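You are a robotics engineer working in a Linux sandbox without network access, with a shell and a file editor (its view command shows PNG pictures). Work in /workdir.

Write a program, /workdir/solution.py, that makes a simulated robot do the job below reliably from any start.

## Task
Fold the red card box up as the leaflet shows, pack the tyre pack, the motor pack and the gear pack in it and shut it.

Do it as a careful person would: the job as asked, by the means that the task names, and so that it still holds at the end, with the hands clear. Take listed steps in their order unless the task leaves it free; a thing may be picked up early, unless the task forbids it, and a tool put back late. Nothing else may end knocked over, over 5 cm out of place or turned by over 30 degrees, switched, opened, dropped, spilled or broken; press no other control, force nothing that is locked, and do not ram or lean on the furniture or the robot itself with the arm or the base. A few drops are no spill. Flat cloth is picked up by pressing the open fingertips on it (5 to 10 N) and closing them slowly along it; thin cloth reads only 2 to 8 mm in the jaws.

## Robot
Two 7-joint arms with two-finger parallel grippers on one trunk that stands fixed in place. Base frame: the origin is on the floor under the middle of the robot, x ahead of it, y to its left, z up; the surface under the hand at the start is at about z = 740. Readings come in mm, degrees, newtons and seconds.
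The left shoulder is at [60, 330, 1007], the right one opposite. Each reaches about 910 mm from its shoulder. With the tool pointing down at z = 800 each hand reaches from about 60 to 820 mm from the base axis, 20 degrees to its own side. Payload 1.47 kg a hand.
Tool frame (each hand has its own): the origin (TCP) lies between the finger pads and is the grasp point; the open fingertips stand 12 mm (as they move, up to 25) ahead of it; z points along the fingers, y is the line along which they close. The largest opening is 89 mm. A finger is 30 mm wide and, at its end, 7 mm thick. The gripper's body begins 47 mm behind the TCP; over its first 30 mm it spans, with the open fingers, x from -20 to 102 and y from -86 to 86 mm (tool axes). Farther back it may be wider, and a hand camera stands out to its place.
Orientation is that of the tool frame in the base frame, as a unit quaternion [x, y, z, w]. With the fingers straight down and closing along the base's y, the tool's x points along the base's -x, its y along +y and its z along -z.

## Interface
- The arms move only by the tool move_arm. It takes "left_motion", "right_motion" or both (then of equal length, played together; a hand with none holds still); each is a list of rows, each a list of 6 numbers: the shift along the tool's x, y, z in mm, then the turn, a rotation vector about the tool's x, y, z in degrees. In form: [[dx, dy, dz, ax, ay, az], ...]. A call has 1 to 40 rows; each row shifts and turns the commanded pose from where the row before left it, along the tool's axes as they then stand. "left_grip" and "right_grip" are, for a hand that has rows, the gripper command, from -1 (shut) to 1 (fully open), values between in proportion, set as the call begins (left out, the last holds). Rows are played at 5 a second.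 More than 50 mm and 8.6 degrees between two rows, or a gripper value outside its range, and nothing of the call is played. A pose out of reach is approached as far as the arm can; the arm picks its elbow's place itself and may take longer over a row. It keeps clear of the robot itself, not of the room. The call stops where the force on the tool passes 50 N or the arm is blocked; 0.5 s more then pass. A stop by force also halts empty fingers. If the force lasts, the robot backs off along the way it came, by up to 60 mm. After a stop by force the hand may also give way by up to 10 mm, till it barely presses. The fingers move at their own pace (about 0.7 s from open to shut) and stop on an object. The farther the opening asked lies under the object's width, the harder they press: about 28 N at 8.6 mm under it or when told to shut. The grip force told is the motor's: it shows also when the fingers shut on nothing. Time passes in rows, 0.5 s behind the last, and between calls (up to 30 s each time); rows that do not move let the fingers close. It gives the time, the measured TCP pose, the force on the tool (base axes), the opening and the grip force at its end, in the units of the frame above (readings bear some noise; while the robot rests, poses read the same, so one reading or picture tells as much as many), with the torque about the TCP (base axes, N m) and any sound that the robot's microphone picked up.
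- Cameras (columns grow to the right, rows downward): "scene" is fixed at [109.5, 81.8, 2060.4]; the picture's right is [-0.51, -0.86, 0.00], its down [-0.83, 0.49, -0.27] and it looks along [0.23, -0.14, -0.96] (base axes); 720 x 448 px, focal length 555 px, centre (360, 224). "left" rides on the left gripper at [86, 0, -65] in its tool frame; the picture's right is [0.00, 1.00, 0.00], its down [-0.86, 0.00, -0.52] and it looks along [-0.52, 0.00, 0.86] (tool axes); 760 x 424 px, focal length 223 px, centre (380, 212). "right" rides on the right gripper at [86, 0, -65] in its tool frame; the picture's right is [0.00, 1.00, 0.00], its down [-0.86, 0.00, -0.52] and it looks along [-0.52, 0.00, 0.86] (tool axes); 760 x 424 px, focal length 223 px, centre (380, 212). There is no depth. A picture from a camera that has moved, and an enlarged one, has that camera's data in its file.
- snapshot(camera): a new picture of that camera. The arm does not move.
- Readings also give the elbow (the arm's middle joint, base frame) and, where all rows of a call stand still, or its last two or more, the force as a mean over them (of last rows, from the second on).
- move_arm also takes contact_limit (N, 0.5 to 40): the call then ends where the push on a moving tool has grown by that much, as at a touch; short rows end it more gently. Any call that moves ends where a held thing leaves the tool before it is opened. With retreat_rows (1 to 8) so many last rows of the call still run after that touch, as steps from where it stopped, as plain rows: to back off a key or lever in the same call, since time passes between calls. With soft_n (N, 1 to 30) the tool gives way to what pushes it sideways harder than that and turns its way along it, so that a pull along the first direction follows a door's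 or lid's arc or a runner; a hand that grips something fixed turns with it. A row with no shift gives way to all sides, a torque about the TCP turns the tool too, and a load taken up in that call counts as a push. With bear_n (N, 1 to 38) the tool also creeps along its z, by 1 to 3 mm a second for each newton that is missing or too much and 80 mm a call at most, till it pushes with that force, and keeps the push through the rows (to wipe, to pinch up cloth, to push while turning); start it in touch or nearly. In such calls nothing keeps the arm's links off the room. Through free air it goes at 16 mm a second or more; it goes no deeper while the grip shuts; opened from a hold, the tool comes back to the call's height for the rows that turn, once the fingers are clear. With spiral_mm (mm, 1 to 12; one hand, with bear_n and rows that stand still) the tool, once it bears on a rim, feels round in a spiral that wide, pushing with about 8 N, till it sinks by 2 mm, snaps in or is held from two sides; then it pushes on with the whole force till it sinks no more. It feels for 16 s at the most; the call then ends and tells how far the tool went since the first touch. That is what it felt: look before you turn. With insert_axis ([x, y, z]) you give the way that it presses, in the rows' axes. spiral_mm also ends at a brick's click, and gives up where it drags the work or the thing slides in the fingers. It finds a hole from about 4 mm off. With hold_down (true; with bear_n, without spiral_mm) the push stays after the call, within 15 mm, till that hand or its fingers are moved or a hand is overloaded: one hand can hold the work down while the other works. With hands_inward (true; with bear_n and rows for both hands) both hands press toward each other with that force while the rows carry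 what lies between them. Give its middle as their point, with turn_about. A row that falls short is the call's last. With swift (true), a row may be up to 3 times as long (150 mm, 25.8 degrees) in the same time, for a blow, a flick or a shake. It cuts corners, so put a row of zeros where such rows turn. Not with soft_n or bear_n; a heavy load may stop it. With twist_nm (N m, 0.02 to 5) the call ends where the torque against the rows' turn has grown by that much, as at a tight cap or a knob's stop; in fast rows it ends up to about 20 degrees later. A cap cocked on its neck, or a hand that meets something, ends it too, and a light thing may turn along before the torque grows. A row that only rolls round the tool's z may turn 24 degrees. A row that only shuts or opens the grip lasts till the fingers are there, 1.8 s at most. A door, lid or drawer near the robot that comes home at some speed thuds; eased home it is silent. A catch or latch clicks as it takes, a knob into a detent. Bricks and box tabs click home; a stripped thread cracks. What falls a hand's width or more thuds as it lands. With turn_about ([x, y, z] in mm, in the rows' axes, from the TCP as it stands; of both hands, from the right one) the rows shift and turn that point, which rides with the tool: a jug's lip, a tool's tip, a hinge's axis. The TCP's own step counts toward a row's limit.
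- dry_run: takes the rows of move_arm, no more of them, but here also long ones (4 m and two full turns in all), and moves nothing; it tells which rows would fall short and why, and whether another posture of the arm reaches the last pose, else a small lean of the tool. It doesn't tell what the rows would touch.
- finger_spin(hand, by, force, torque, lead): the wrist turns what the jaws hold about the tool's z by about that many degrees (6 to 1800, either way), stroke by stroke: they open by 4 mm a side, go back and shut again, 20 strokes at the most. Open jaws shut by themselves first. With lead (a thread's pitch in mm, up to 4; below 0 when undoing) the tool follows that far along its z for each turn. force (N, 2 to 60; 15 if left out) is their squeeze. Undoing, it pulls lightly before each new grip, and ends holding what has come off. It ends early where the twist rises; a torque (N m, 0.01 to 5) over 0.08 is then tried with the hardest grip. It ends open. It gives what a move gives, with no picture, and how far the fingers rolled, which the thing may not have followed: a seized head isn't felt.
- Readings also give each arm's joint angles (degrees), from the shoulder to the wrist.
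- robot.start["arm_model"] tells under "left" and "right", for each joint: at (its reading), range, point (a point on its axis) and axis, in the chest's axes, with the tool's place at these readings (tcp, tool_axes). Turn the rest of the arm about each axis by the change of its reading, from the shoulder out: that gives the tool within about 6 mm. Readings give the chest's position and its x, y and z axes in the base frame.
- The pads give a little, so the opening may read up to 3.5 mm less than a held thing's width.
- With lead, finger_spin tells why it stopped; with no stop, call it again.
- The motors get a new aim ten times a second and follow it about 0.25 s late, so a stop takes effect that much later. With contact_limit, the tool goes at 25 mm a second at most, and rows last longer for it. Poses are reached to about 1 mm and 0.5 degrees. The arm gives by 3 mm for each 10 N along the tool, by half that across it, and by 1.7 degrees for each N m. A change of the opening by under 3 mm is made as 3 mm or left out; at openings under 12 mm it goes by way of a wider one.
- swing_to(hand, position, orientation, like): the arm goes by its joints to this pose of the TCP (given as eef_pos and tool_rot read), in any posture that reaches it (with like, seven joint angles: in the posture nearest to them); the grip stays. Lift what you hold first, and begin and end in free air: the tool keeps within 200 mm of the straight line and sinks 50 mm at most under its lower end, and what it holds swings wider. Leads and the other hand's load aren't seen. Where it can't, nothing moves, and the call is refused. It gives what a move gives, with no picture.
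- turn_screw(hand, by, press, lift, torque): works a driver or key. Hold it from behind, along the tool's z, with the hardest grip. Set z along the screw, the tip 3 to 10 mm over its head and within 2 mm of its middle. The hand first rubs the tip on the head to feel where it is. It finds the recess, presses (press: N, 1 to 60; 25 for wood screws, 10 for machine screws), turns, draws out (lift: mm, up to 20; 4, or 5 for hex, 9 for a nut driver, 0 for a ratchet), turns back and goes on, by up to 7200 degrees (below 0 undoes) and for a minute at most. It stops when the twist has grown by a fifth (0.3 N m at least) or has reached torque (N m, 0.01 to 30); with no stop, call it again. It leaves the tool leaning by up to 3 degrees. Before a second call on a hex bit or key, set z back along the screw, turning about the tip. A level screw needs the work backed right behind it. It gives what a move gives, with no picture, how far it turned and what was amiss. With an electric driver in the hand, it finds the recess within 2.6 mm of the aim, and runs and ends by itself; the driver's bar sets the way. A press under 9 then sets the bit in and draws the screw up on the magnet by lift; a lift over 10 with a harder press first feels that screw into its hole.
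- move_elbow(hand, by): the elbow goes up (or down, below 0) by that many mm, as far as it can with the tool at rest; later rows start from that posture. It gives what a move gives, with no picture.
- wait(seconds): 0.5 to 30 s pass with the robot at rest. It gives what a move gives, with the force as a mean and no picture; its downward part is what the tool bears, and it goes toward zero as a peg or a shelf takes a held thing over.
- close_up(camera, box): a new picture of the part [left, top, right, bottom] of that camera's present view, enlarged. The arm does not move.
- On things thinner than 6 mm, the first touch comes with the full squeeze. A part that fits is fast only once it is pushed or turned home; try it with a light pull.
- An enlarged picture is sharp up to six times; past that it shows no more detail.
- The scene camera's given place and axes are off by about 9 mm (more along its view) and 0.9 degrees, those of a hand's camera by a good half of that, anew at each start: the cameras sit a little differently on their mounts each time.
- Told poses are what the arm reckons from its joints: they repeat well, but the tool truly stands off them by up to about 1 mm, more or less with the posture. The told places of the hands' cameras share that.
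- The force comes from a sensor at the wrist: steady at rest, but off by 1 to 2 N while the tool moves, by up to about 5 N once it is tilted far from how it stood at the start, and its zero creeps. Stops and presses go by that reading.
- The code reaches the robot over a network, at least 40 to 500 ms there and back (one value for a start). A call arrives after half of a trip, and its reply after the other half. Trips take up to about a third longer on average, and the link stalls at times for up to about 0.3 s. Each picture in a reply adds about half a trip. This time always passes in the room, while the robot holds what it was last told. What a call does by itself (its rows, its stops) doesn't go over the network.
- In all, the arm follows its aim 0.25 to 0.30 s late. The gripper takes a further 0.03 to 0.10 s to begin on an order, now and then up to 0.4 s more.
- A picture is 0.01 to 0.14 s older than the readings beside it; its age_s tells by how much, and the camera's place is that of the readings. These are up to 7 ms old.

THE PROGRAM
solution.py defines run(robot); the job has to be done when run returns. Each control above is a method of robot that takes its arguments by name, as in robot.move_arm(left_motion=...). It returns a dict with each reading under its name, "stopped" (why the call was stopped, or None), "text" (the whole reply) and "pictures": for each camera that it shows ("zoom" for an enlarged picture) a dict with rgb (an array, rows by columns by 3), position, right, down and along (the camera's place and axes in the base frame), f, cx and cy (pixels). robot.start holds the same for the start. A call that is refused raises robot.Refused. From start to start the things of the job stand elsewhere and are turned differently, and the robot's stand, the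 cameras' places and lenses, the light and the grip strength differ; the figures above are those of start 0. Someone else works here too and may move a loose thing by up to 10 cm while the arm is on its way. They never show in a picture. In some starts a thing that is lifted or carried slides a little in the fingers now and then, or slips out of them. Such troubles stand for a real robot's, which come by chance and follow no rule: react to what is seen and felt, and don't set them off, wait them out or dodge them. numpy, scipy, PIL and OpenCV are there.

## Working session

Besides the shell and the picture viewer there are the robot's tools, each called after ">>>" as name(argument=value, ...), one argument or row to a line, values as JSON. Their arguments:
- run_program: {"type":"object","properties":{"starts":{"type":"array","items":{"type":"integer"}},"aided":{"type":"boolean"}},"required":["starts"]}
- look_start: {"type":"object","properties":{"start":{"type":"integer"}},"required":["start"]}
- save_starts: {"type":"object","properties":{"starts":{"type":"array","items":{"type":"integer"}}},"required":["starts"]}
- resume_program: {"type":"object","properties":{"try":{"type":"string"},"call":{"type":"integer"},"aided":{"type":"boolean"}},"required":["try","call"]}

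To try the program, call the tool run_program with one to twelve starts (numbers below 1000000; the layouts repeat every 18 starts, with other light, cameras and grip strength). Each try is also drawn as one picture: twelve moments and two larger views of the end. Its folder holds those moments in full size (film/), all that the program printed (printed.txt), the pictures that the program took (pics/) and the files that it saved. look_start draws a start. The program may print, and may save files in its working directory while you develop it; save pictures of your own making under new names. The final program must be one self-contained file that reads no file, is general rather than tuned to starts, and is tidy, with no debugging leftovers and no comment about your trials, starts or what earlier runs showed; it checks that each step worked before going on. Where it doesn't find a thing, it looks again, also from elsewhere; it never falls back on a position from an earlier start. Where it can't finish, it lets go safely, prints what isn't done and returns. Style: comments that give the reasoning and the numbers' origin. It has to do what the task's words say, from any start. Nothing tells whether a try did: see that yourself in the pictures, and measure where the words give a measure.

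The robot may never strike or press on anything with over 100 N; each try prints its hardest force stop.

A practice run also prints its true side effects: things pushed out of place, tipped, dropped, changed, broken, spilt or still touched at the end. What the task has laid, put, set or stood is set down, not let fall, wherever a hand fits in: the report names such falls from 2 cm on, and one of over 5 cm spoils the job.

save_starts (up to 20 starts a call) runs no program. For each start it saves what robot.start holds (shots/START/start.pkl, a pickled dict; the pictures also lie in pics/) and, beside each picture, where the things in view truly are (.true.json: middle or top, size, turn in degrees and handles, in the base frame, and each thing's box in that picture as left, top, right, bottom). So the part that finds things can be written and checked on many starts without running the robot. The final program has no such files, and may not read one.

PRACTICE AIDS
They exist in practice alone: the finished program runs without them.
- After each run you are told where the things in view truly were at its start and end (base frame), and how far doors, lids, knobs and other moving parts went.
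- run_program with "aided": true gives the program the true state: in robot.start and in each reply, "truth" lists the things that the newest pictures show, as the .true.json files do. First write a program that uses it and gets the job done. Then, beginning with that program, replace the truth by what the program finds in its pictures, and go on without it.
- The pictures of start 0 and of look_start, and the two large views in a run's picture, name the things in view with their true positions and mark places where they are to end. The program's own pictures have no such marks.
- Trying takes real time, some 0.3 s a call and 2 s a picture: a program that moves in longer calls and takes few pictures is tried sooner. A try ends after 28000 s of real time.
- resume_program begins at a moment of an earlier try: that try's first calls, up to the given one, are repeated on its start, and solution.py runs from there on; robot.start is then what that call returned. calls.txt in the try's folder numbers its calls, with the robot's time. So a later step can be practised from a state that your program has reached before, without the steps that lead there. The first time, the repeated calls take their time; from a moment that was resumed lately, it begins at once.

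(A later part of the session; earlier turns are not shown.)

>>> run_program(
  starts=[10819,11792,12657,13684,14607,15602,16521,17512,18557,19620,20550,21608],
)

```text
start 10819: the program ran to its end; ended at 1067 s after 517 calls; force stops 0; side effects: none; picture: runs/058_start10819/film.png
truly, at the start (base frame, mm): red card box middle [492.0, -14.0, 741.0], turned -101.0 degrees; tyre pack middle [447.0, -247.0, 751.0], turned -96.0 degrees; red card box inside top [494.0, -14.0, 743.0], turned -101.0 degrees; motor pack middle [497.0, 215.0, 752.0], turned 42.0 degrees; gear pack middle [674.0, 125.0, 750.0], turned 139.0 degrees; red card box left front ear middle [430.0, 107.0, 741.0], turned to -0.0 degrees (shut 90.0, open 0.0); red card box right side middle [471.0, -119.0, 741.0], turned to 0.0 degrees (shut 90.0, open 0.0); red card box right front ear middle [389.0, -102.0, 741.0], turned to -0.0 degrees (shut 90.0, open 0.0); red card box left side middle [513.0, 91.0, 741.0], turned to 0.0 degrees (shut 90.0, open 0.0); red card box right back ear middle [551.0, -135.0, 741.0], turned to 0.0 degrees (shut 90.0, open 0.0); red card box wall top middle [388.0, 7.0, 741.0], turned to -0.0 degrees (shut 90.0, open 0.0); red card box inner wall middle [365.0, 11.0, 741.0], turned to 0.0 degrees (shut 90.0, open 0.0); red card box front wall middle [411.0, 2.0, 741.0], turned to -0.0 degrees (shut 90.0, open 0.0); red card box left back ear middle [593.0, 75.0, 741.0], turned to 0.0 degrees (shut 90.0, open 0.0); scrap tray middle [520.0, 400.0, 751.0], turned -93.0 degrees; red card box right lid wing middle [632.0, -141.0, 741.0], turned to 0.0 degrees (shut 90.0, open 0.0)
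truly, at the end (base frame, mm): red card box middle [385.0, 1.0, 741.0], turned -90.0 degrees; tyre pack middle [389.0, -41.0, 754.0], turned 179.0 degrees; red card box inside top [387.0, 1.0, 743.0], turned -90.0 degrees; motor pack middle [389.0, 7.0, 755.0], turned 0.0 degrees; gear pack middle [388.0, 50.0, 753.0], turned 180.0 degrees; scrap tray middle [520.0, 400.0, 751.0], turned -93.0 degrees; red card box left side middle [386.0, 88.0, 762.0], turned to 89.0 degrees (shut 90.0, open 0.0); red card box left lid wing middle [390.0, 81.0, 768.0], turned to 95.4 degrees (shut 90.0, open 0.0); red card box right side middle [385.0, -86.0, 762.0], turned to 90.2 degrees (shut 90.0, open 0.0); red card box right lid wing middle [390.0, -80.0, 768.0], turned to 95.6 degrees (shut 90.0, open 0.0); red card box left back ear middle [444.0, 64.0, 762.0], turned to 89.2 degrees (shut 90.0, open 0.0); red card box right back ear middle [444.0, -62.0, 762.0], turned to 89.3 degrees (shut 90.0, open 0.0); red card box wall top middle [327.0, 1.0, 783.0], turned to 82.1 degrees (shut 90.0, open 0.0)
truly, parts that move: red card box left front ear turns from 90 (shut) to 0 (open) degrees: -0 at the start, -31 to 145.6 on the way, 89.5 at the end; red card box right side turns from 90 (shut) to 0 (open) degrees: 0 at the start, 0 to 149.5 on the way, 90.2 at the end; red card box right front ear turns from 90 (shut) to 0 (open) degrees: -0 at the start, -41 to 144.6 on the way, 89.5 at the end; red card box left side turns from 90 (shut) to 0 (open) degrees: 0 at the start, 0 to 147.1 on the way, 89 at the end; red card box right back ear turns from 90 (shut) to 0 (open) degrees: 0 at the start, -41 to 145.3 on the way, 89.3 at the end; red card box wall top turns from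 90 (shut) to 0 (open) degrees: -0 at the start, -0 to 98.6 on the way, 82.1 at the end; red card box inner wall turns from 90 (shut) to 0 (open) degrees: 0 at the start, 0 to 108.7 on the way, 97.1 at the end; red card box front wall turns from 90 (shut) to 0 (open) degrees: -0 at the start, -0 to 90.8 on the way, 89.3 at the end
packing the gear pack: the fingers missed it
packing the gear pack: it is not where it was

start 11792: the program ran to its end; ended at 1112 s after 482 calls; force stops 0; side effects: none; picture: runs/058_start11792/film.png
truly, at the start (base frame, mm): red card box middle [350.0, 24.0, 741.0], turned -51.0 degrees; tyre pack middle [430.0, -174.0, 751.0], turned -137.0 degrees; red card box inside top [351.0, 25.0, 743.0], turned -51.0 degrees; motor pack middle [513.0, 294.0, 752.0], turned 91.0 degrees; gear pack middle [280.0, 208.0, 750.0], turned -172.0 degrees; red card box right side middle [416.0, -60.0, 741.0], turned to 0.0 degrees (shut 90.0, open 0.0); red card box right back ear middle [480.0, -9.0, 741.0], turned to 0.0 degrees (shut 90.0, open 0.0); red card box right front ear middle [351.0, -112.0, 741.0], turned to -0.0 degrees (shut 90.0, open 0.0); red card box right lid wing middle [537.0, 49.0, 741.0], turned to 0.0 degrees (shut 90.0, open 0.0); red card box back wall middle [414.0, 75.0, 741.0], turned to -0.0 degrees (shut 90.0, open 0.0); red card box front wall middle [285.0, -28.0, 741.0], turned to -0.0 degrees (shut 90.0, open 0.0); red card box wall top middle [267.0, -43.0, 741.0], turned to -0.0 degrees (shut 90.0, open 0.0); red card box lid middle [474.0, 123.0, 741.0], turned to -0.0 degrees (shut 90.0, open 0.0); red card box inner wall middle [248.0, -57.0, 741.0], turned to 0.0 degrees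 (shut 90.0, open 0.0); red card box left lid wing middle [415.0, 200.0, 741.0], turned to 0.0 degrees (shut 90.0, open 0.0); leaflet middle [759.0, -2.0, 873.0], turned -94.0 degrees
truly, at the end (base frame, mm): red card box middle [390.0, -23.0, 741.0], turned -107.0 degrees; tyre pack middle [379.0, -65.0, 754.0], turned 163.0 degrees; red card box inside top [391.0, -24.0, 743.0], turned -107.0 degrees; motor pack middle [485.0, 53.0, 767.0], turned 99.0 degrees; scrap tray middle [420.0, 400.0, 751.0], turned -93.0 degrees; red card box right lid wing middle [496.0, -139.0, 812.0], turned to 96.0 degrees (shut 90.0, open 0.0); red card box right side middle [365.0, -106.0, 762.0], turned to 90.0 degrees (shut 90.0, open 0.0); red card box right back ear middle [429.0, -101.0, 762.0], turned to 85.6 degrees (shut 90.0, open 0.0); red card box lid flap middle [570.0, -77.0, 847.0], turned to 49.7 degrees (shut 90.0, open 0.0); red card box left side middle [414.0, 59.0, 762.0], turned to 91.3 degrees (shut 90.0, open 0.0); leaflet middle [648.0, 605.0, 873.0], turned -90.0 degrees; red card box lid middle [525.0, -64.0, 798.0], turned to -0.2 degrees (shut 90.0, open 0.0); red card box wall top middle [333.0, -7.0, 783.0], turned to 81.0 degrees (shut 90.0, open 0.0); red card box back wall middle [465.0, -46.0, 753.0], turned to 35.5 degrees (shut 90.0, open 0.0)
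truly, parts that move: red card box right side turns from 90 (shut) to 0 (open) degrees: 0 at the start, 0 to 146.3 on the way, 90 at the end; red card box right back ear turns from 90 (shut) to 0 (open) degrees: 0 at the start, -27.9 to 144.8 on the way, 85.6 at the end; red card box right front ear turns from 90 (shut) to 0 (open) degrees: -0 at the start, -27.9 to 145.7 on the way, 89.5 at the end; red card box right lid wing turns from 90 (shut) to 0 (open) degrees: 0 at the start, 0 to 160.7 on the way, 96 at the end; red card box back wall turns from 90 (shut) to 0 (open) degrees: -0 at the start, -0.4 to 86.5 on the way, 35.5 at the end; red card box front wall turns from 90 (shut) to 0 (open) degrees: -0 at the start, -0 to 90.7 on the way, 89.4 at the end; red card box wall top turns from 90 (shut) to 0 (open) degrees: -0 at the start, -0 to 98.1 on the way, 81 at the end; red card box lid turns from 90 (shut) to 0 (open) degrees: -0 at the start, -0.3 to 0.2 on the way, -0.2 at the end
packing the motor pack: the fingers missed it
setting the motor pack aside: the fingers missed it
setting the motor pack aside: the fingers missed it
setting the motor pack aside: the fingers missed it
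setting the motor pack aside: the fingers missed it
Stopped: the motor pack could not be moved out of the way. Not done: put the motor pack in, put the gear pack in, shut the lid.

start 12657: the program ran to its end; ended at 1148 s after 515 calls; force stops 0; side effects: none; picture: runs/058_start12657/film.png
truly, at the start (base frame, mm): red card box middle [477.0, 2.0, 741.0], turned -108.0 degrees; tyre pack middle [437.0, -171.0, 751.0], turned -48.0 degrees; red card box inside top [478.0, 1.0, 743.0], turned -108.0 degrees; motor pack middle [554.0, 227.0, 752.0], turned 178.0 degrees; gear pack middle [640.0, 161.0, 750.0], turned 169.0 degrees; red card box right side middle [443.0, -100.0, 741.0], turned to 0.0 degrees (shut 90.0, open 0.0); red card box right back ear middle [520.0, -125.0, 741.0], turned to 0.0 degrees (shut 90.0, open 0.0); red card box right front ear middle [363.0, -73.0, 741.0], turned to -0.0 degrees (shut 90.0, open 0.0); red card box back wall middle [555.0, -24.0, 741.0], turned to -0.0 degrees (shut 90.0, open 0.0); red card box front wall middle [399.0, 28.0, 741.0], turned to -0.0 degrees (shut 90.0, open 0.0); red card box right lid wing middle [599.0, -142.0, 741.0], turned to 0.0 degrees (shut 90.0, open 0.0); red card box wall top middle [376.0, 35.0, 741.0], turned to -0.0 degrees (shut 90.0, open 0.0); red card box inner wall middle [354.0, 43.0, 741.0], turned to -0.0 degrees (shut 90.0, open 0.0); red card box lid middle [628.0, -49.0, 741.0], turned to -0.0 degrees (shut 90.0, open 0.0); red card box left front ear middle [431.0, 130.0, 741.0], turned to -0.0 degrees (shut 90.0, open 0.0); red card box left side middle [511.0, 103.0, 741.0], turned to 0.0 degrees (shut 90.0, open 0.0)
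truly, at the end (base frame, mm): red card box middle [439.0, 2.0, 741.0], turned -90.0 degrees; tyre pack middle [442.0, -43.0, 754.0], turned 0.0 degrees; red card box inside top [441.0, 2.0, 743.0], turned -90.0 degrees; motor pack middle [442.0, 7.0, 755.0], turned 180.0 degrees; gear pack middle [442.0, 49.0, 753.0], turned 180.0 degrees; scrap tray middle [570.0, 400.0, 751.0], turned -93.0 degrees; red thumb nut middle [590.0, 537.0, 791.0], turned -90.0 degrees; red card box left side middle [439.0, 89.0, 762.0], turned to 89.0 degrees (shut 90.0, open 0.0); red card box left lid wing middle [444.0, 82.0, 768.0], turned to 95.6 degrees (shut 90.0, open 0.0); red card box right side middle [439.0, -85.0, 762.0], turned to 90.3 degrees (shut 90.0, open 0.0); red card box right lid wing middle [443.0, -79.0, 768.0], turned to 95.6 degrees (shut 90.0, open 0.0); drive gear middle [590.0, 578.0, 764.0], turned -84.0 degrees; gearbox cover middle [590.0, 605.0, 767.0], turned -90.0 degrees; red card box left back ear middle [498.0, 65.0, 762.0], turned to 89.2 degrees (shut 90.0, open 0.0); red card box right back ear middle [497.0, -62.0, 762.0], turned to 89.3 degrees (shut 90.0, open 0.0)
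truly, parts that move: red card box right side turns from 90 (shut) to 0 (open) degrees: 0 at the start, 0 to 149.5 on the way, 90.3 at the end; red card box right back ear turns from 90 (shut) to 0 (open) degrees: 0 at the start, -40.9 to 145.3 on the way, 89.3 at the end; red card box right front ear turns from 90 (shut) to 0 (open) degrees: -0 at the start, -40.9 to 145 on the way, 89.5 at the end; red card box back wall turns from 90 (shut) to 0 (open) degrees: -0 at the start, -0.5 to 90.6 on the way, 86.9 at the end; red card box front wall turns from 90 (shut) to 0 (open) degrees: -0 at the start, -0 to 90.7 on the way, 89.3 at the end; red card box right lid wing turns from 90 (shut) to 0 (open) degrees: 0 at the start, 0 to 161.3 on the way, 95.6 at the end; red card box wall top turns from 90 (shut) to 0 (open) degrees: -0 at the start, -0 to 98.1 on the way, 81.7 at the end; red card box inner wall turns from 90 (shut) to 0 (open) degrees: -0 at the start, -0 to 108.6 on the way, 97.4 at the end

start 13684: the program ran to its end; ended at 1012 s after 514 calls; force stops 0; side effects: none; picture: runs/058_start13684/film.png
truly, at the start (base frame, mm): red card box middle [382.0, 140.0, 741.0], turned -132.0 degrees; tyre pack middle [283.0, -54.0, 751.0], turned 31.0 degrees; red card box inside top [384.0, 139.0, 743.0], turned -132.0 degrees; motor pack middle [515.0, 347.0, 752.0], turned 86.0 degrees; gear pack middle [575.0, 270.0, 750.0], turned -158.0 degrees; red card box lid middle [502.0, 34.0, 741.0], turned to -0.0 degrees (shut 90.0, open 0.0); red card box lid flap middle [556.0, -14.0, 741.0], turned to 0.0 degrees (shut 90.0, open 0.0); red card box right lid wing middle [439.0, -40.0, 741.0], turned to 0.0 degrees (shut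 90.0, open 0.0); red card box back wall middle [444.0, 85.0, 741.0], turned to -0.0 degrees (shut 90.0, open 0.0); red card box left lid wing middle [568.0, 105.0, 741.0], turned to 0.0 degrees (shut 90.0, open 0.0); red card box right back ear middle [373.0, 6.0, 741.0], turned to 0.0 degrees (shut 90.0, open 0.0); red card box left back ear middle [514.0, 166.0, 741.0], turned to 0.0 degrees (shut 90.0, open 0.0); leaflet middle [742.0, 77.0, 873.0], turned -84.0 degrees; red card box right side middle [311.0, 60.0, 741.0], turned to 0.0 degrees (shut 90.0, open 0.0); red card box left side middle [453.0, 220.0, 741.0], turned to 0.0 degrees (shut 90.0, open 0.0); red thumb nut middle [440.0, 587.0, 791.0], turned -90.0 degrees
truly, at the end (base frame, mm): red card box middle [362.0, 3.0, 741.0], turned -90.0 degrees; tyre pack middle [364.0, -39.0, 754.0], turned -1.0 degrees; red card box inside top [364.0, 3.0, 743.0], turned -90.0 degrees; motor pack middle [363.0, 9.0, 755.0], turned -1.0 degrees; gear pack middle [366.0, 52.0, 753.0], turned 180.0 degrees; scrap tray middle [420.0, 450.0, 751.0], turned -93.0 degrees; red thumb nut middle [440.0, 587.0, 791.0], turned -90.0 degrees; drive gear middle [440.0, 628.0, 764.0], turned -84.0 degrees; gearbox cover middle [440.0, 655.0, 767.0], turned -90.0 degrees; red card box left side middle [363.0, 90.0, 762.0], turned to 89.8 degrees (shut 90.0, open 0.0); red card box left lid wing middle [367.0, 84.0, 768.0], turned to 94.0 degrees (shut 90.0, open 0.0); red card box right side middle [362.0, -83.0, 762.0], turned to 90.0 degrees (shut 90.0, open 0.0); red card box right lid wing middle [366.0, -78.0, 768.0], turned to 95.0 degrees (shut 90.0, open 0.0); red card box left back ear middle [421.0, 66.0, 762.0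], turned to 89.3 degrees (shut 90.0, open 0.0); red card box right back ear middle [420.0, -60.0, 762.0], turned to 89.3 degrees (shut 90.0, open 0.0); red card box lid middle [369.0, 3.0, 783.0], turned to 92.8 degrees (shut 90.0, open 0.0)
truly, parts that move: red card box lid turns from 90 (shut) to 0 (open) degrees: -0 at the start, -0.2 to 92.8 on the way, 92.8 at the end; red card box lid flap turns from 90 (shut) to 0 (open) degrees: 0 at the start, 0 to 102.3 on the way, 86.4 at the end; red card box right lid wing turns from 90 (shut) to 0 (open) degrees: 0 at the start, 0 to 160.5 on the way, 95 at the end; red card box back wall turns from 90 (shut) to 0 (open) degrees: -0 at the start, -0.5 to 90.6 on the way, 86.9 at the end; red card box left lid wing turns from 90 (shut) to 0 (open) degrees: 0 at the start, 0 to 158.9 on the way, 94 at the end; red card box right back ear turns from 90 (shut) to 0 (open) degrees: 0 at the start, -44.5 to 144.5 on the way, 89.3 at the end; red card box left back ear turns from 90 (shut) to 0 (open) degrees: 0 at the start, -44.2 to 145.1 on the way, 89.3 at the end; red card box right side turns from 90 (shut) to 0 (open) degrees: 0 at the start, 0 to 150.4 on the way, 90 at the end

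start 14607: the program ran to its end; ended at 1239 s after 530 calls; force stops 0; side effects: none; picture: runs/058_start14607/film.png
truly, at the start (base frame, mm): red card box middle [398.0, -93.0, 741.0], turned -64.0 degrees; tyre pack middle [282.0, -302.0, 751.0], turned -93.0 degrees; red card box inside top [399.0, -92.0, 743.0], turned -64.0 degrees; motor pack middle [270.0, 148.0, 752.0], turned 17.0 degrees; gear pack middle [612.0, 160.0, 750.0], turned 124.0 degrees; red card box right back ear middle [518.0, -152.0, 741.0], turned to 0.0 degrees (shut 90.0, open 0.0); red card box right side middle [446.0, -189.0, 741.0], turned to 0.0 degrees (shut 90.0, open 0.0); red card box left lid wing middle [499.0, 66.0, 741.0], turned to 0.0 degrees (shut 90.0, open 0.0); red card box left back ear middle [423.0, 39.0, 741.0], turned to 0.0 degrees (shut 90.0, open 0.0); red card box right lid wing middle [586.0, -108.0, 741.0], turned to 0.0 degrees (shut 90.0, open 0.0); red card box right front ear middle [370.0, -226.0, 741.0], turned to -0.0 degrees (shut 90.0, open 0.0); scrap tray middle [420.0, 350.0, 751.0], turned -93.0 degrees; red card box left side middle [350.0, 3.0, 741.0], turned to 0.0 degrees (shut 90.0, open 0.0); red card box lid middle [540.0, -22.0, 741.0], turned to -0.0 degrees (shut 90.0, open 0.0); red card box back wall middle [472.0, -56.0, 741.0], turned to -0.0 degrees (shut 90.0, open 0.0); red card box lid flap middle [605.0, 10.0, 741.0], turned to 0.0 degrees (shut 90.0, open 0.0)
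truly, at the end (base frame, mm): red card box middle [373.0, 2.0, 741.0], turned -90.0 degrees; tyre pack middle [374.0, -40.0, 754.0], turned -180.0 degrees; red card box inside top [375.0, 2.0, 743.0], turned -90.0 degrees; motor pack middle [375.0, 9.0, 755.0], turned 0.0 degrees; gear pack middle [374.0, 50.0, 753.0], turned 180.0 degrees; red thumb nut middle [440.0, 487.0, 791.0], turned -90.0 degrees; scrap tray middle [420.0, 350.0, 751.0], turned -93.0 degrees; drive gear middle [440.0, 528.0, 764.0], turned -84.0 degrees; gearbox cover middle [440.0, 555.0, 767.0], turned -90.0 degrees; red card box left side middle [373.0, 89.0, 762.0], turned to 89.0 degrees (shut 90.0, open 0.0); red card box left lid wing middle [378.0, 83.0, 768.0], turned to 94.8 degrees (shut 90.0, open 0.0); red card box right side middle [373.0, -84.0, 762.0], turned to 90.1 degrees (shut 90.0, open 0.0); red card box right lid wing middle [377.0, -78.0, 768.0], turned to 95.4 degrees (shut 90.0, open 0.0); leaflet middle [649.0, 555.0, 873.0], turned -90.0 degrees; red card box left back ear middle [432.0, 66.0, 762.0], turned to 89.2 degrees (shut 90.0, open 0.0); red card box right back ear middle [431.0, -61.0, 762.0], turned to 89.3 degrees (shut 90.0, open 0.0)
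truly, parts that move: red card box right back ear turns from 90 (shut) to 0 (open) degrees: 0 at the start, -27.9 to 145.5 on the way, 89.3 at the end; red card box right side turns from 90 (shut) to 0 (open) degrees: 0 at the start, 0 to 146.2 on the way, 90.1 at the end; red card box left lid wing turns from 90 (shut) to 0 (open) degrees: 0 at the start, 0 to 160.2 on the way, 94.8 at the end; red card box left back ear turns from 90 (shut) to 0 (open) degrees: 0 at the start, -48.8 to 145.1 on the way, 89.2 at the end; red card box right lid wing turns from 90 (shut) to 0 (open) degrees: 0 at the start, 0 to 161 on the way, 95.4 at the end; red card box right front ear turns from 90 (shut) to 0 (open) degrees: -0 at the start, -27.9 to 145.4 on the way, 89.5 at the end; red card box left side turns from 90 (shut) to 0 (open) degrees: 0 at the start, 0 to 151.5 on the way, 89 at the end; red card box lid turns from 90 (shut) to 0 (open) degrees: -0 at the start, -0.1 to 92.8 on the way, 92.8 at the end
setting the motor pack aside: the fingers missed it
setting the motor pack aside: it is not where it was

start 15602: the program ran to its end; ended at 1100 s after 508 calls; force stops 0; side effects: none; picture: runs/058_start15602/film.png
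truly, at the start (base frame, mm): red card box middle [496.0, 78.0, 741.0], turned 162.0 degrees; tyre pack middle [427.0, -243.0, 751.0], turned -99.0 degrees; red card box inside top [495.0, 77.0, 743.0], turned 162.0 degrees; motor pack middle [312.0, 118.0, 752.0], turned 168.0 degrees; gear pack middle [399.0, 260.0, 750.0], turned 99.0 degrees; scrap tray middle [470.0, 400.0, 751.0], turned -93.0 degrees; red card box right front ear middle [420.0, 191.0, 741.0], turned to -0.0 degrees (shut 90.0, open 0.0); red card box inner wall middle [536.0, 201.0, 741.0], turned to 0.0 degrees (shut 90.0, open 0.0); red card box wall top middle [528.0, 179.0, 741.0], turned to -0.0 degrees (shut 90.0, open 0.0); red thumb nut middle [490.0, 537.0, 791.0], turned -90.0 degrees; red card box front wall middle [521.0, 156.0, 741.0], turned to -0.0 degrees (shut 90.0, open 0.0); red card box right lid wing middle [354.0, -46.0, 741.0], turned to 0.0 degrees (shut 90.0, open 0.0); red card box lid middle [447.0, -73.0, 741.0], turned to -0.0 degrees (shut 90.0, open 0.0); red card box lid flap middle [424.0, -142.0, 741.0], turned to 0.0 degrees (shut 90.0, open 0.0); red card box right back ear middle [369.0, 34.0, 741.0], turned to 0.0 degrees (shut 90.0, open 0.0); red card box back wall middle [470.0, 0.0, 741.0], turned to -0.0 degrees (shut 90.0, open 0.0)
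truly, at the end (base frame, mm): red card box middle [374.0, 1.0, 741.0], turned -90.0 degrees; tyre pack middle [376.0, -40.0, 754.0], turned 179.0 degrees; red card box inside top [376.0, 1.0, 743.0], turned -90.0 degrees; motor pack middle [376.0, 7.0, 755.0], turned 179.0 degrees; gear pack middle [376.0, 51.0, 753.0], turned 180.0 degrees; scrap tray middle [470.0, 400.0, 751.0], turned -93.0 degrees; red thumb nut middle [490.0, 537.0, 791.0], turned -90.0 degrees; drive gear middle [490.0, 578.0, 764.0], turned -84.0 degrees; gearbox cover middle [490.0, 605.0, 767.0], turned -90.0 degrees; red card box left side middle [375.0, 88.0, 762.0], turned to 89.0 degrees (shut 90.0, open 0.0); red card box left lid wing middle [379.0, 81.0, 768.0], turned to 97.0 degrees (shut 90.0, open 0.0); red card box right side middle [373.0, -85.0, 762.0], turned to 90.1 degrees (shut 90.0, open 0.0); red card box right lid wing middle [378.0, -79.0, 768.0], turned to 96.4 degrees (shut 90.0, open 0.0); red card box left back ear middle [433.0, 64.0, 762.0], turned to 89.2 degrees (shut 90.0, open 0.0); red card box right back ear middle [432.0, -62.0, 762.0], turned to 89.3 degrees (shut 90.0, open 0.0); red card box wall top middle [315.0, 2.0, 783.0], turned to 81.6 degrees (shut 90.0, open 0.0)
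truly, parts that move: red card box right front ear turns from 90 (shut) to 0 (open) degrees: -0 at the start, -49.8 to 145.1 on the way, 89.5 at the end; red card box inner wall turns from 90 (shut) to 0 (open) degrees: 0 at the start, 0 to 109 on the way, 97.4 at the end; red card box wall top turns from 90 (shut) to 0 (open) degrees: -0 at the start, -0 to 98.5 on the way, 81.6 at the end; red card box front wall turns from 90 (shut) to 0 (open) degrees: -0 at the start, -0 to 90.7 on the way, 89.3 at the end; red card box right lid wing turns from 90 (shut) to 0 (open) degrees: 0 at the start, 0 to 162.6 on the way, 96.4 at the end; red card box lid turns from 90 (shut) to 0 (open) degrees: -0 at the start, -0.1 to 92.9 on the way, 92.9 at the end; red card box lid flap turns from 90 (shut) to 0 (open) degrees: 0 at the start, 0 to 99.2 on the way, 86.3 at the end; red card box right back ear turns from 90 (shut) to 0 (open) degrees: 0 at the start, -49.8 to 144.3 on the way, 89.3 at the end

start 16521: the program ran to its end; ended at 964 s after 424 calls; force stops 0; side effects: none; picture: runs/058_start16521/film.png
truly, at the start (base frame, mm): red card box middle [429.0, 132.0, 741.0], turned -100.0 degrees; tyre pack middle [466.0, -50.0, 751.0], turned 159.0 degrees; red card box inside top [430.0, 132.0, 743.0], turned -100.0 degrees; motor pack middle [707.0, 341.0, 752.0], turned 97.0 degrees; gear pack middle [558.0, 383.0, 750.0], turned -94.0 degrees; scrap tray middle [520.0, 500.0, 751.0], turned -93.0 degrees; red card box right back ear middle [490.0, 12.0, 741.0], turned to 0.0 degrees (shut 90.0, open 0.0); red card box right side middle [410.0, 26.0, 741.0], turned to 0.0 degrees (shut 90.0, open 0.0); red thumb nut middle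 [540.0, 637.0, 791.0], turned -90.0 degrees; red card box right lid wing middle [571.0, 8.0, 741.0], turned to 0.0 degrees (shut 90.0, open 0.0); red card box right front ear middle [327.0, 41.0, 741.0], turned to -0.0 degrees (shut 90.0, open 0.0); red card box back wall middle [510.0, 117.0, 741.0], turned to -0.0 degrees (shut 90.0, open 0.0); red card box lid middle [585.0, 104.0, 741.0], turned to -0.0 degrees (shut 90.0, open 0.0); red card box left side middle [447.0, 237.0, 741.0], turned to 0.0 degrees (shut 90.0, open 0.0); red card box left front ear middle [365.0, 252.0, 741.0], turned to -0.0 degrees (shut 90.0, open 0.0); drive gear middle [540.0, 678.0, 764.0], turned -84.0 degrees
truly, at the end (base frame, mm): red card box middle [298.0, 129.0, 741.0], turned -118.0 degrees; tyre pack middle [395.0, -40.0, 751.0], turned 180.0 degrees; red card box inside top [300.0, 128.0, 743.0], turned -118.0 degrees; motor pack middle [707.0, 341.0, 752.0], turned 97.0 degrees; gear pack middle [558.0, 383.0, 750.0], turned -94.0 degrees; red card box left side middle [339.0, 205.0, 762.0], turned to 89.8 degrees (shut 90.0, open 0.0); red card box left lid wing middle [450.0, 140.0, 817.0], turned to 95.5 degrees (shut 90.0, open 0.0); red card box wall top middle [246.0, 156.0, 783.0], turned to 81.2 degrees (shut 90.0, open 0.0); red card box left back ear middle [381.0, 157.0, 762.0], turned to 86.0 degrees (shut 90.0, open 0.0); scrap tray middle [520.0, 500.0, 751.0], turned -93.0 degrees; red card box inner wall middle [250.0, 154.0, 763.0], turned to 97.6 degrees (shut 90.0, open 0.0); red card box front wall middle [244.0, 157.0, 762.0], turned to 89.3 degrees (shut 90.0, open 0.0); red card box lid middle [419.0, 65.0, 804.0], turned to -0.2 degrees (shut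 90.0, open 0.0); red card box lid flap middle [457.0, 45.0, 856.0], turned to 51.7 degrees (shut 90.0, open 0.0); red card box back wall middle [367.0, 92.0, 755.0], turned to 39.8 degrees (shut 90.0, open 0.0); red thumb nut middle [540.0, 637.0, 791.0], turned -90.0 degrees
truly, parts that move: red card box right back ear turns from 90 (shut) to 0 (open) degrees: 0 at the start, -36.7 to 145.1 on the way, 86.1 at the end; red card box right side turns from 90 (shut) to 0 (open) degrees: 0 at the start, 0 to 148.5 on the way, 90 at the end; red card box right lid wing turns from 90 (shut) to 0 (open) degrees: 0 at the start, 0 to 160.9 on the way, 96.1 at the end; red card box right front ear turns from 90 (shut) to 0 (open) degrees: -0 at the start, -36.8 to 145 on the way, 89.5 at the end; red card box back wall turns from 90 (shut) to 0 (open) degrees: -0 at the start, -0.5 to 87.9 on the way, 39.8 at the end; red card box lid turns from 90 (shut) to 0 (open) degrees: -0 at the start, -0.2 to 1.6 on the way, -0.2 at the end; red card box left side turns from 90 (shut) to 0 (open) degrees: 0 at the start, 0 to 146.8 on the way, 89.8 at the end; red card box left front ear turns from 90 (shut) to 0 (open) degrees: -0 at the start, -29.4 to 145.1 on the way, 89.5 at the end
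Stopped: the box is no longer to be seen as it should be. Not done: put the tyre pack in, put the motor pack in, put the gear pack in, shut the lid.

start 17512: the program ran to its end; ended at 970 s after 488 calls; force stops 0; side effects: none; picture: runs/058_start17512/film.png
truly, at the start (base frame, mm): red card box middle [375.0, 10.0, 741.0], turned -71.0 degrees; tyre pack middle [380.0, -249.0, 751.0], turned 63.0 degrees; red card box inside top [377.0, 10.0, 743.0], turned -71.0 degrees; motor pack middle [495.0, 251.0, 752.0], turned 93.0 degrees; gear pack middle [331.0, 227.0, 750.0], turned 88.0 degrees; red card box right back ear middle [487.0, -65.0, 741.0], turned to 0.0 degrees (shut 90.0, open 0.0); red card box right lid wing middle [559.0, -30.0, 741.0], turned to 0.0 degrees (shut 90.0, open 0.0); leaflet middle [742.0, -22.0, 873.0], turned -88.0 degrees; red card box right side middle [409.0, -92.0, 741.0], turned to 0.0 degrees (shut 90.0, open 0.0); red card box left back ear middle [418.0, 137.0, 741.0], turned to 0.0 degrees (shut 90.0, open 0.0); red card box left lid wing middle [497.0, 154.0, 741.0], turned to 0.0 degrees (shut 90.0, open 0.0); red card box left side middle [340.0, 111.0, 741.0], turned to 0.0 degrees (shut 90.0, open 0.0); red card box back wall middle [453.0, 36.0, 741.0], turned to -0.0 degrees (shut 90.0, open 0.0); red card box lid middle [526.0, 61.0, 741.0], turned to -0.0 degrees (shut 90.0, open 0.0); scrap tray middle [420.0, 350.0, 751.0], turned -93.0 degrees; red card box right front ear middle [330.0, -118.0, 741.0], turned to -0.0 degrees (shut 90.0, open 0.0)
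truly, at the end (base frame, mm): red card box middle [362.0, 3.0, 741.0], turned -90.0 degrees; tyre pack middle [364.0, -39.0, 754.0], turned 0.0 degrees; red card box inside top [364.0, 3.0, 743.0], turned -90.0 degrees; motor pack middle [363.0, 10.0, 755.0], turned 180.0 degrees; gear pack middle [363.0, 50.0, 753.0], turned 0.0 degrees; scrap tray middle [420.0, 350.0, 751.0], turned -93.0 degrees; red card box left side middle [362.0, 90.0, 762.0], turned to 89.0 degrees (shut 90.0, open 0.0); red card box left lid wing middle [367.0, 83.0, 768.0], turned to 94.7 degrees (shut 90.0, open 0.0); red card box right side middle [362.0, -84.0, 762.0], turned to 90.2 degrees (shut 90.0, open 0.0); red card box right lid wing middle [366.0, -78.0, 768.0], turned to 96.0 degrees (shut 90.0, open 0.0); leaflet middle [648.0, 555.0, 873.0], turned -90.0 degrees; red card box left back ear middle [421.0, 66.0, 762.0], turned to 89.2 degrees (shut 90.0, open 0.0); red card box right back ear middle [420.0, -61.0, 762.0], turned to 89.3 degrees (shut 90.0, open 0.0); new gear middle [390.0, 725.0, 750.0], turned -80.0 degrees; red card box lid middle [369.0, 3.0, 783.0], turned to 92.9 degrees (shut 90.0, open 0.0); red card box wall top middle [304.0, 3.0, 783.0], turned to 82.3 degrees (shut 90.0, open 0.0)
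truly, parts that move: red card box right back ear turns from 90 (shut) to 0 (open) degrees: 0 at the start, -38.1 to 144.7 on the way, 89.3 at the end; red card box right lid wing turns from 90 (shut) to 0 (open) degrees: 0 at the start, 0 to 162.2 on the way, 96 at the end; red card box right side turns from 90 (shut) to 0 (open) degrees: 0 at the start, 0 to 148.8 on the way, 90.2 at the end; red card box left back ear turns from 90 (shut) to 0 (open) degrees: 0 at the start, -44 to 145.5 on the way, 89.2 at the end; red card box left lid wing turns from 90 (shut) to 0 (open) degrees: 0 at the start, 0 to 160.3 on the way, 94.7 at the end; red card box left side turns from 90 (shut) to 0 (open) degrees: 0 at the start, -0.1 to 150.2 on the way, 89 at the end; red card box back wall turns from 90 (shut) to 0 (open) degrees: -0 at the start, -0.4 to 90.6 on the way, 86.9 at the end; red card box lid turns from 90 (shut) to 0 (open) degrees: -0 at the start, -0.1 to 92.9 on the way, 92.9 at the end

start 18557: the program ran to its end; ended at 1100 s after 494 calls; force stops 0; side effects: none; picture: runs/058_start18557/film.png
truly, at the start (base frame, mm): red card box middle [405.0, -90.0, 741.0], turned -115.0 degrees; tyre pack middle [376.0, -281.0, 751.0], turned -95.0 degrees; red card box inside top [407.0, -90.0, 743.0], turned -115.0 degrees; motor pack middle [420.0, 146.0, 752.0], turned -23.0 degrees; gear pack middle [509.0, 208.0, 750.0], turned 57.0 degrees; red card box right lid wing middle [511.0, -246.0, 741.0], turned to 0.0 degrees (shut 90.0, open 0.0); red card box right back ear middle [434.0, -221.0, 741.0], turned to 0.0 degrees (shut 90.0, open 0.0); red card box lid middle [550.0, -157.0, 741.0], turned to -0.0 degrees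 (shut 90.0, open 0.0); red card box back wall middle [480.0, -124.0, 741.0], turned to -0.0 degrees (shut 90.0, open 0.0); red card box right side middle [360.0, -187.0, 741.0], turned to 0.0 degrees (shut 90.0, open 0.0); red card box left front ear middle [374.0, 43.0, 741.0], turned to -0.0 degrees (shut 90.0, open 0.0); red card box lid flap middle [615.0, -187.0, 741.0], turned to 0.0 degrees (shut 90.0, open 0.0); red card box left side middle [450.0, 8.0, 741.0], turned to 0.0 degrees (shut 90.0, open 0.0); red card box left back ear middle [524.0, -27.0, 741.0], turned to 0.0 degrees (shut 90.0, open 0.0); red card box left lid wing middle [593.0, -70.0, 741.0], turned to 0.0 degrees (shut 90.0, open 0.0); red card box right front ear middle [284.0, -152.0, 741.0], turned to -0.0 degrees (shut 90.0, open 0.0)
truly, at the end (base frame, mm): red card box middle [373.0, 2.0, 741.0], turned -90.0 degrees; tyre pack middle [376.0, -42.0, 754.0], turned 180.0 degrees; red card box inside top [375.0, 2.0, 743.0], turned -90.0 degrees; motor pack middle [376.0, 7.0, 755.0], turned 0.0 degrees; gear pack middle [376.0, 49.0, 753.0], turned 0.0 degrees; scrap tray middle [420.0, 350.0, 751.0], turned -93.0 degrees; red card box left side middle [374.0, 89.0, 762.0], turned to 89.0 degrees (shut 90.0, open 0.0); red card box left lid wing middle [378.0, 82.0, 768.0], turned to 95.8 degrees (shut 90.0, open 0.0); red card box right side middle [373.0, -84.0, 762.0], turned to 90.4 degrees (shut 90.0, open 0.0); red card box right lid wing middle [377.0, -78.0, 768.0], turned to 96.2 degrees (shut 90.0, open 0.0); leaflet middle [649.0, 555.0, 873.0], turned -90.0 degrees; red card box left back ear middle [432.0, 65.0, 762.0], turned to 89.2 degrees (shut 90.0, open 0.0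); red card box right back ear middle [431.0, -61.0, 762.0], turned to 89.3 degrees (shut 90.0, open 0.0); red card box wall top middle [315.0, 2.0, 783.0], turned to 81.8 degrees (shut 90.0, open 0.0)
truly, parts that move: red card box right lid wing turns from 90 (shut) to 0 (open) degrees: 0 at the start, 0 to 162.4 on the way, 96.2 at the end; red card box right back ear turns from 90 (shut) to 0 (open) degrees: 0 at the start, -48 to 144.8 on the way, 89.3 at the end; red card box lid turns from 90 (shut) to 0 (open) degrees: -0 at the start, -0.1 to 92.8 on the way, 92.8 at the end; red card box back wall turns from 90 (shut) to 0 (open) degrees: -0 at the start, -0.5 to 90.6 on the way, 86.9 at the end; red card box right side turns from 90 (shut) to 0 (open) degrees: 0 at the start, 0 to 151.3 on the way, 90.4 at the end; red card box left front ear turns from 90 (shut) to 0 (open) degrees: -0 at the start, -29.1 to 144.9 on the way, 89.5 at the end; red card box lid flap turns from 90 (shut) to 0 (open) degrees: 0 at the start, 0 to 98.1 on the way, 86.2 at the end; red card box left side turns from 90 (shut) to 0 (open) degrees: 0 at the start, 0 to 146.7 on the way, 89 at the end

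start 19620: the program ran to its end; ended at 1053 s after 525 calls; force stops 0; side effects: none; picture: runs/058_start19620/film.png
truly, at the start (base frame, mm): red card box middle [496.0, -70.0, 741.0], turned -57.0 degrees; tyre pack middle [473.0, -309.0, 751.0], turned -81.0 degrees; red card box inside top [497.0, -69.0, 743.0], turned -57.0 degrees; motor pack middle [499.0, 174.0, 752.0], turned -132.0 degrees; gear pack middle [355.0, 156.0, 750.0], turned 137.0 degrees; red card box wall top middle [407.0, -127.0, 741.0], turned to -0.0 degrees (shut 90.0, open 0.0); red card box inner wall middle [387.0, -140.0, 741.0], turned to 0.0 degrees (shut 90.0, open 0.0); red card box right front ear middle [484.0, -205.0, 741.0], turned to -0.0 degrees (shut 90.0, open 0.0); red card box front wall middle [427.0, -114.0, 741.0], turned to -0.0 degrees (shut 90.0, open 0.0); red card box right side middle [554.0, -159.0, 741.0], turned to 0.0 degrees (shut 90.0, open 0.0); red card box left front ear middle [367.0, -25.0, 741.0], turned to -0.0 degrees (shut 90.0, open 0.0); red card box left back ear middle [506.0, 65.0, 741.0], turned to 0.0 degrees (shut 90.0, open 0.0); red card box left side middle [437.0, 20.0, 741.0], turned to 0.0 degrees (shut 90.0, open 0.0); red card box left lid wing middle [579.0, 100.0, 741.0], turned to 0.0 degrees (shut 90.0, open 0.0); scrap tray middle [520.0, 300.0, 751.0], turned -93.0 degrees; red card box right back ear middle [622.0, -115.0, 741.0], turned to 0.0 degrees (shut 90.0, open 0.0)
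truly, at the end (base frame, mm): red card box middle [385.0, 1.0, 741.0], turned -90.0 degrees; tyre pack middle [385.0, -39.0, 754.0], turned 0.0 degrees; red card box inside top [387.0, 1.0, 743.0], turned -90.0 degrees; motor pack middle [385.0, 5.0, 755.0], turned -180.0 degrees; gear pack middle [386.0, 51.0, 753.0], turned 179.0 degrees; red thumb nut middle [540.0, 437.0, 791.0], turned -90.0 degrees; scrap tray middle [520.0, 300.0, 751.0], turned -93.0 degrees; gearbox cover middle [540.0, 505.0, 767.0], turned -90.0 degrees; drive gear middle [540.0, 478.0, 764.0], turned -84.0 degrees; red card box left side middle [385.0, 87.0, 762.0], turned to 90.2 degrees (shut 90.0, open 0.0); red card box left lid wing middle [390.0, 81.0, 768.0], turned to 95.8 degrees (shut 90.0, open 0.0); red card box right side middle [385.0, -85.0, 762.0], turned to 90.1 degrees (shut 90.0, open 0.0); red card box right lid wing middle [390.0, -80.0, 768.0], turned to 95.5 degrees (shut 90.0, open 0.0); red card box left back ear middle [444.0, 64.0, 762.0], turned to 89.3 degrees (shut 90.0, open 0.0); red card box right back ear middle [444.0, -62.0, 762.0], turned to 89.3 degrees (shut 90.0, open 0.0); red card box wall top middle [327.0, 1.0, 783.0], turned to 81.6 degrees (shut 90.0, open 0.0)
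truly, parts that move: red card box wall top turns from 90 (shut) to 0 (open) degrees: -0 at the start, -0 to 98.6 on the way, 81.6 at the end; red card box inner wall turns from 90 (shut) to 0 (open) degrees: 0 at the start, 0 to 108.8 on the way, 97.3 at the end; red card box right front ear turns from 90 (shut) to 0 (open) degrees: -0 at the start, -27.5 to 145 on the way, 89.5 at the end; red card box front wall turns from 90 (shut) to 0 (open) degrees: -0 at the start, -0 to 90.8 on the way, 89.3 at the end; red card box right side turns from 90 (shut) to 0 (open) degrees: 0 at the start, 0 to 145.8 on the way, 90.1 at the end; red card box left front ear turns from 90 (shut) to 0 (open) degrees: -0 at the start, -42.3 to 144.7 on the way, 89.5 at the end; red card box left back ear turns from 90 (shut) to 0 (open) degrees: 0 at the start, -42.2 to 145.2 on the way, 89.3 at the end; red card box left side turns from 90 (shut) to 0 (open) degrees: 0 at the start, 0 to 149.8 on the way, 90.2 at the end

start 20550: the program ran to its end; ended at 1245 s after 501 calls; force stops 0; side effects: none; picture: runs/058_start20550/film.png
truly, at the start (base frame, mm): red card box middle [455.0, 74.0, 741.0], turned 133.0 degrees; tyre pack middle [393.0, -196.0, 751.0], turned -173.0 degrees; red card box inside top [453.0, 72.0, 743.0], turned 133.0 degrees; motor pack middle [335.0, 266.0, 752.0], turned 13.0 degrees; gear pack middle [371.0, 335.0, 750.0], turned -58.0 degrees; scrap tray middle [420.0, 450.0, 751.0], turned -93.0 degrees; red card box right front ear middle [443.0, 209.0, 741.0], turned to -0.0 degrees (shut 90.0, open 0.0); red card box lid middle [338.0, -35.0, 741.0], turned to -0.0 degrees (shut 90.0, open 0.0); red card box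 left lid wing middle [403.0, -108.0, 741.0], turned to 0.0 degrees (shut 90.0, open 0.0); red card box right side middle [381.0, 152.0, 741.0], turned to 0.0 degrees (shut 90.0, open 0.0); red card box back wall middle [395.0, 17.0, 741.0], turned to -0.0 degrees (shut 90.0, open 0.0); red card box left back ear middle [468.0, -60.0, 741.0], turned to 0.0 degrees (shut 90.0, open 0.0); red card box inner wall middle [549.0, 162.0, 741.0], turned to 0.0 degrees (shut 90.0, open 0.0); red thumb nut middle [440.0, 587.0, 791.0], turned -90.0 degrees; red card box wall top middle [532.0, 146.0, 741.0], turned to -0.0 degrees (shut 90.0, open 0.0); red card box lid flap middle [285.0, -85.0, 741.0], turned to 0.0 degrees (shut 90.0, open 0.0)
truly, at the end (base frame, mm): red card box middle [374.0, 1.0, 741.0], turned -90.0 degrees; tyre pack middle [375.0, -39.0, 754.0], turned 179.0 degrees; red card box inside top [376.0, 1.0, 743.0], turned -90.0 degrees; motor pack middle [374.0, 7.0, 755.0], turned -1.0 degrees; gear pack middle [375.0, 48.0, 753.0], turned 0.0 degrees; gearbox cover middle [440.0, 655.0, 767.0], turned -90.0 degrees; red card box left side middle [375.0, 88.0, 762.0], turned to 89.0 degrees (shut 90.0, open 0.0); red card box left lid wing middle [379.0, 82.0, 768.0], turned to 94.8 degrees (shut 90.0, open 0.0); red card box right side middle [374.0, -85.0, 762.0], turned to 90.5 degrees (shut 90.0, open 0.0); red card box right lid wing middle [378.0, -79.0, 768.0], turned to 96.6 degrees (shut 90.0, open 0.0); red card box left back ear middle [433.0, 64.0, 762.0], turned to 89.3 degrees (shut 90.0, open 0.0); red card box right back ear middle [432.0, -62.0, 762.0], turned to 89.3 degrees (shut 90.0, open 0.0); red card box wall top middle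 [316.0, 1.0, 783.0], turned to 81.2 degrees (shut 90.0, open 0.0)
truly, parts that move: red card box right front ear turns from 90 (shut) to 0 (open) degrees: -0 at the start, -44.6 to 145 on the way, 89.5 at the end; red card box lid turns from 90 (shut) to 0 (open) degrees: -0 at the start, -0.1 to 92.8 on the way, 92.8 at the end; red card box left lid wing turns from 90 (shut) to 0 (open) degrees: 0 at the start, 0 to 160.2 on the way, 94.8 at the end; red card box right side turns from 90 (shut) to 0 (open) degrees: 0 at the start, 0 to 150.4 on the way, 90.5 at the end; red card box back wall turns from 90 (shut) to 0 (open) degrees: -0 at the start, -0.5 to 90.6 on the way, 86.9 at the end; red card box left back ear turns from 90 (shut) to 0 (open) degrees: 0 at the start, -27.7 to 145.3 on the way, 89.3 at the end; red card box inner wall turns from 90 (shut) to 0 (open) degrees: 0 at the start, 0 to 109.4 on the way, 97.8 at the end; red card box wall top turns from 90 (shut) to 0 (open) degrees: -0 at the start, -0 to 98.7 on the way, 81.2 at the end

start 21608: the program ran to its end; ended at 1078 s after 520 calls; force stops 0; side effects: none; picture: runs/058_start21608/film.png
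truly, at the start (base frame, mm): red card box middle [546.0, -6.0, 741.0], turned -85.0 degrees; tyre pack middle [505.0, -242.0, 751.0], turned -58.0 degrees; red card box inside top [547.0, -6.0, 743.0], turned -85.0 degrees; motor pack middle [643.0, 191.0, 752.0], turned 15.0 degrees; gear pack middle [459.0, 254.0, 750.0], turned -8.0 degrees; red card box left front ear middle [452.0, 93.0, 741.0], turned to -0.0 degrees (shut 90.0, open 0.0); red card box left side middle [536.0, 101.0, 741.0], turned to 0.0 degrees (shut 90.0, open 0.0); red card box left back ear middle [617.0, 108.0, 741.0], turned to 0.0 degrees (shut 90.0, open 0.0); scrap tray middle [570.0, 400.0, 751.0], turned -93.0 degrees; red card box front wall middle [464.0, -13.0, 741.0], turned to -0.0 degrees (shut 90.0, open 0.0); red card box wall top middle [440.0, -15.0, 741.0], turned to -0.0 degrees (shut 90.0, open 0.0); red card box inner wall middle [417.0, -17.0, 741.0], turned to 0.0 degrees (shut 90.0, open 0.0); red card box right front ear middle [472.0, -120.0, 741.0], turned to -0.0 degrees (shut 90.0, open 0.0); red card box left lid wing middle [698.0, 105.0, 741.0], turned to 0.0 degrees (shut 90.0, open 0.0); red card box back wall middle [628.0, 2.0, 741.0], turned to -0.0 degrees (shut 90.0, open 0.0); red card box right side middle [555.0, -113.0, 741.0], turned to 0.0 degrees (shut 90.0, open 0.0)
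truly, at the end (base frame, mm): red card box middle [435.0, 1.0, 741.0], turned -90.0 degrees; tyre pack middle [436.0, -42.0, 754.0], turned 0.0 degrees; red card box inside top [436.0, 1.0, 743.0], turned -90.0 degrees; motor pack middle [436.0, 4.0, 755.0], turned -2.0 degrees; gear pack middle [437.0, 50.0, 753.0], turned 0.0 degrees; scrap tray middle [570.0, 400.0, 751.0], turned -93.0 degrees; red card box left side middle [435.0, 87.0, 762.0], turned to 89.2 degrees (shut 90.0, open 0.0); red card box right side middle [435.0, -86.0, 762.0], turned to 90.1 degrees (shut 90.0, open 0.0); red card box left lid wing middle [439.0, 81.0, 768.0], turned to 96.5 degrees (shut 90.0, open 0.0); red card box right lid wing middle [439.0, -80.0, 768.0], turned to 96.2 degrees (shut 90.0, open 0.0); red card box left back ear middle [493.0, 64.0, 762.0], turned to 89.3 degrees (shut 90.0, open 0.0); red card box right back ear middle [493.0, -62.0, 762.0], turned to 89.3 degrees (shut 90.0, open 0.0)
truly, parts that move: red card box left front ear turns from 90 (shut) to 0 (open) degrees: -0 at the start, -27.9 to 145.3 on the way, 89.5 at the end; red card box left side turns from 90 (shut) to 0 (open) degrees: 0 at the start, 0 to 146.4 on the way, 89.2 at the end; red card box left back ear turns from 90 (shut) to 0 (open) degrees: 0 at the start, -27.9 to 144.9 on the way, 89.3 at the end; red card box front wall turns from 90 (shut) to 0 (open) degrees: -0 at the start, -0 to 90.9 on the way, 89.3 at the end; red card box wall top turns from 90 (shut) to 0 (open) degrees: -0 at the start, -0 to 97.6 on the way, 81.6 at the end; red card box inner wall turns from 90 (shut) to 0 (open) degrees: 0 at the start, 0 to 108.8 on the way, 97.3 at the end; red card box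 right front ear turns from 90 (shut) to 0 (open) degrees: -0 at the start, -27.9 to 144.9 on the way, 89.5 at the end; red card box left lid wing turns from 90 (shut) to 0 (open) degrees: 0 at the start, 0 to 163.1 on the way, 96.5 at the end
setting the tyre pack aside: the fingers missed it
setting the tyre pack aside: it is not where it was
```

```bash
cd /workdir; ls; ls runs | tail -30; wc -l src/*; md5sum solution.py; ls runs/058_start11792 runs/058_start16521; cat runs/058_start11792/printed.txt; cat runs/058_start16521/printed.txt
```

```text
__pycache__
dev
mk.sh
mont.py
p.sh
pics
q.sh
rs.sh
runs
shots
solution.py
src
start0
sum.sh
vis.py
055_start69
055_start71
056_start1008
056_start10219
056_start2021
056_start3030
056_start4057
056_start5084
056_start6111
056_start7138
056_start8165
056_start9192
057_start27
057_start45
057_start6111
057_start74
057_start84
057_start88
058_start10819
058_start11792
058_start12657
058_start13684
058_start14607
058_start15602
058_start16521
058_start17512
058_start18557
058_start19620
058_start20550
058_start21608
  122 src/a_base.py
  120 src/b_model.py
  340 src/b_vision.py
  212 src/c_arms.py
  179 src/d_moves.py
  782 src/e_job.py
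 1755 total
b7ae7ce73c54019a821a8439d8d3915a  solution.py
runs/058_start11792:
calls.txt
film
film.png
pics
printed.txt
solution.py

runs/058_start16521:
calls.txt
film
film.png
pics
printed.txt
solution.py
packing the motor pack: the fingers missed it
setting the motor pack aside: the fingers missed it
setting the motor pack aside: the fingers missed it
setting the motor pack aside: the fingers missed it
setting the motor pack aside: the fingers missed it
Stopped: the motor pack could not be moved out of the way. Not done: put the motor pack in, put the gear pack in, shut the lid.
Stopped: the box is no longer to be seen as it should be. Not done: put the tyre pack in, put the motor pack in, put the gear pack in, shut the lid.
```

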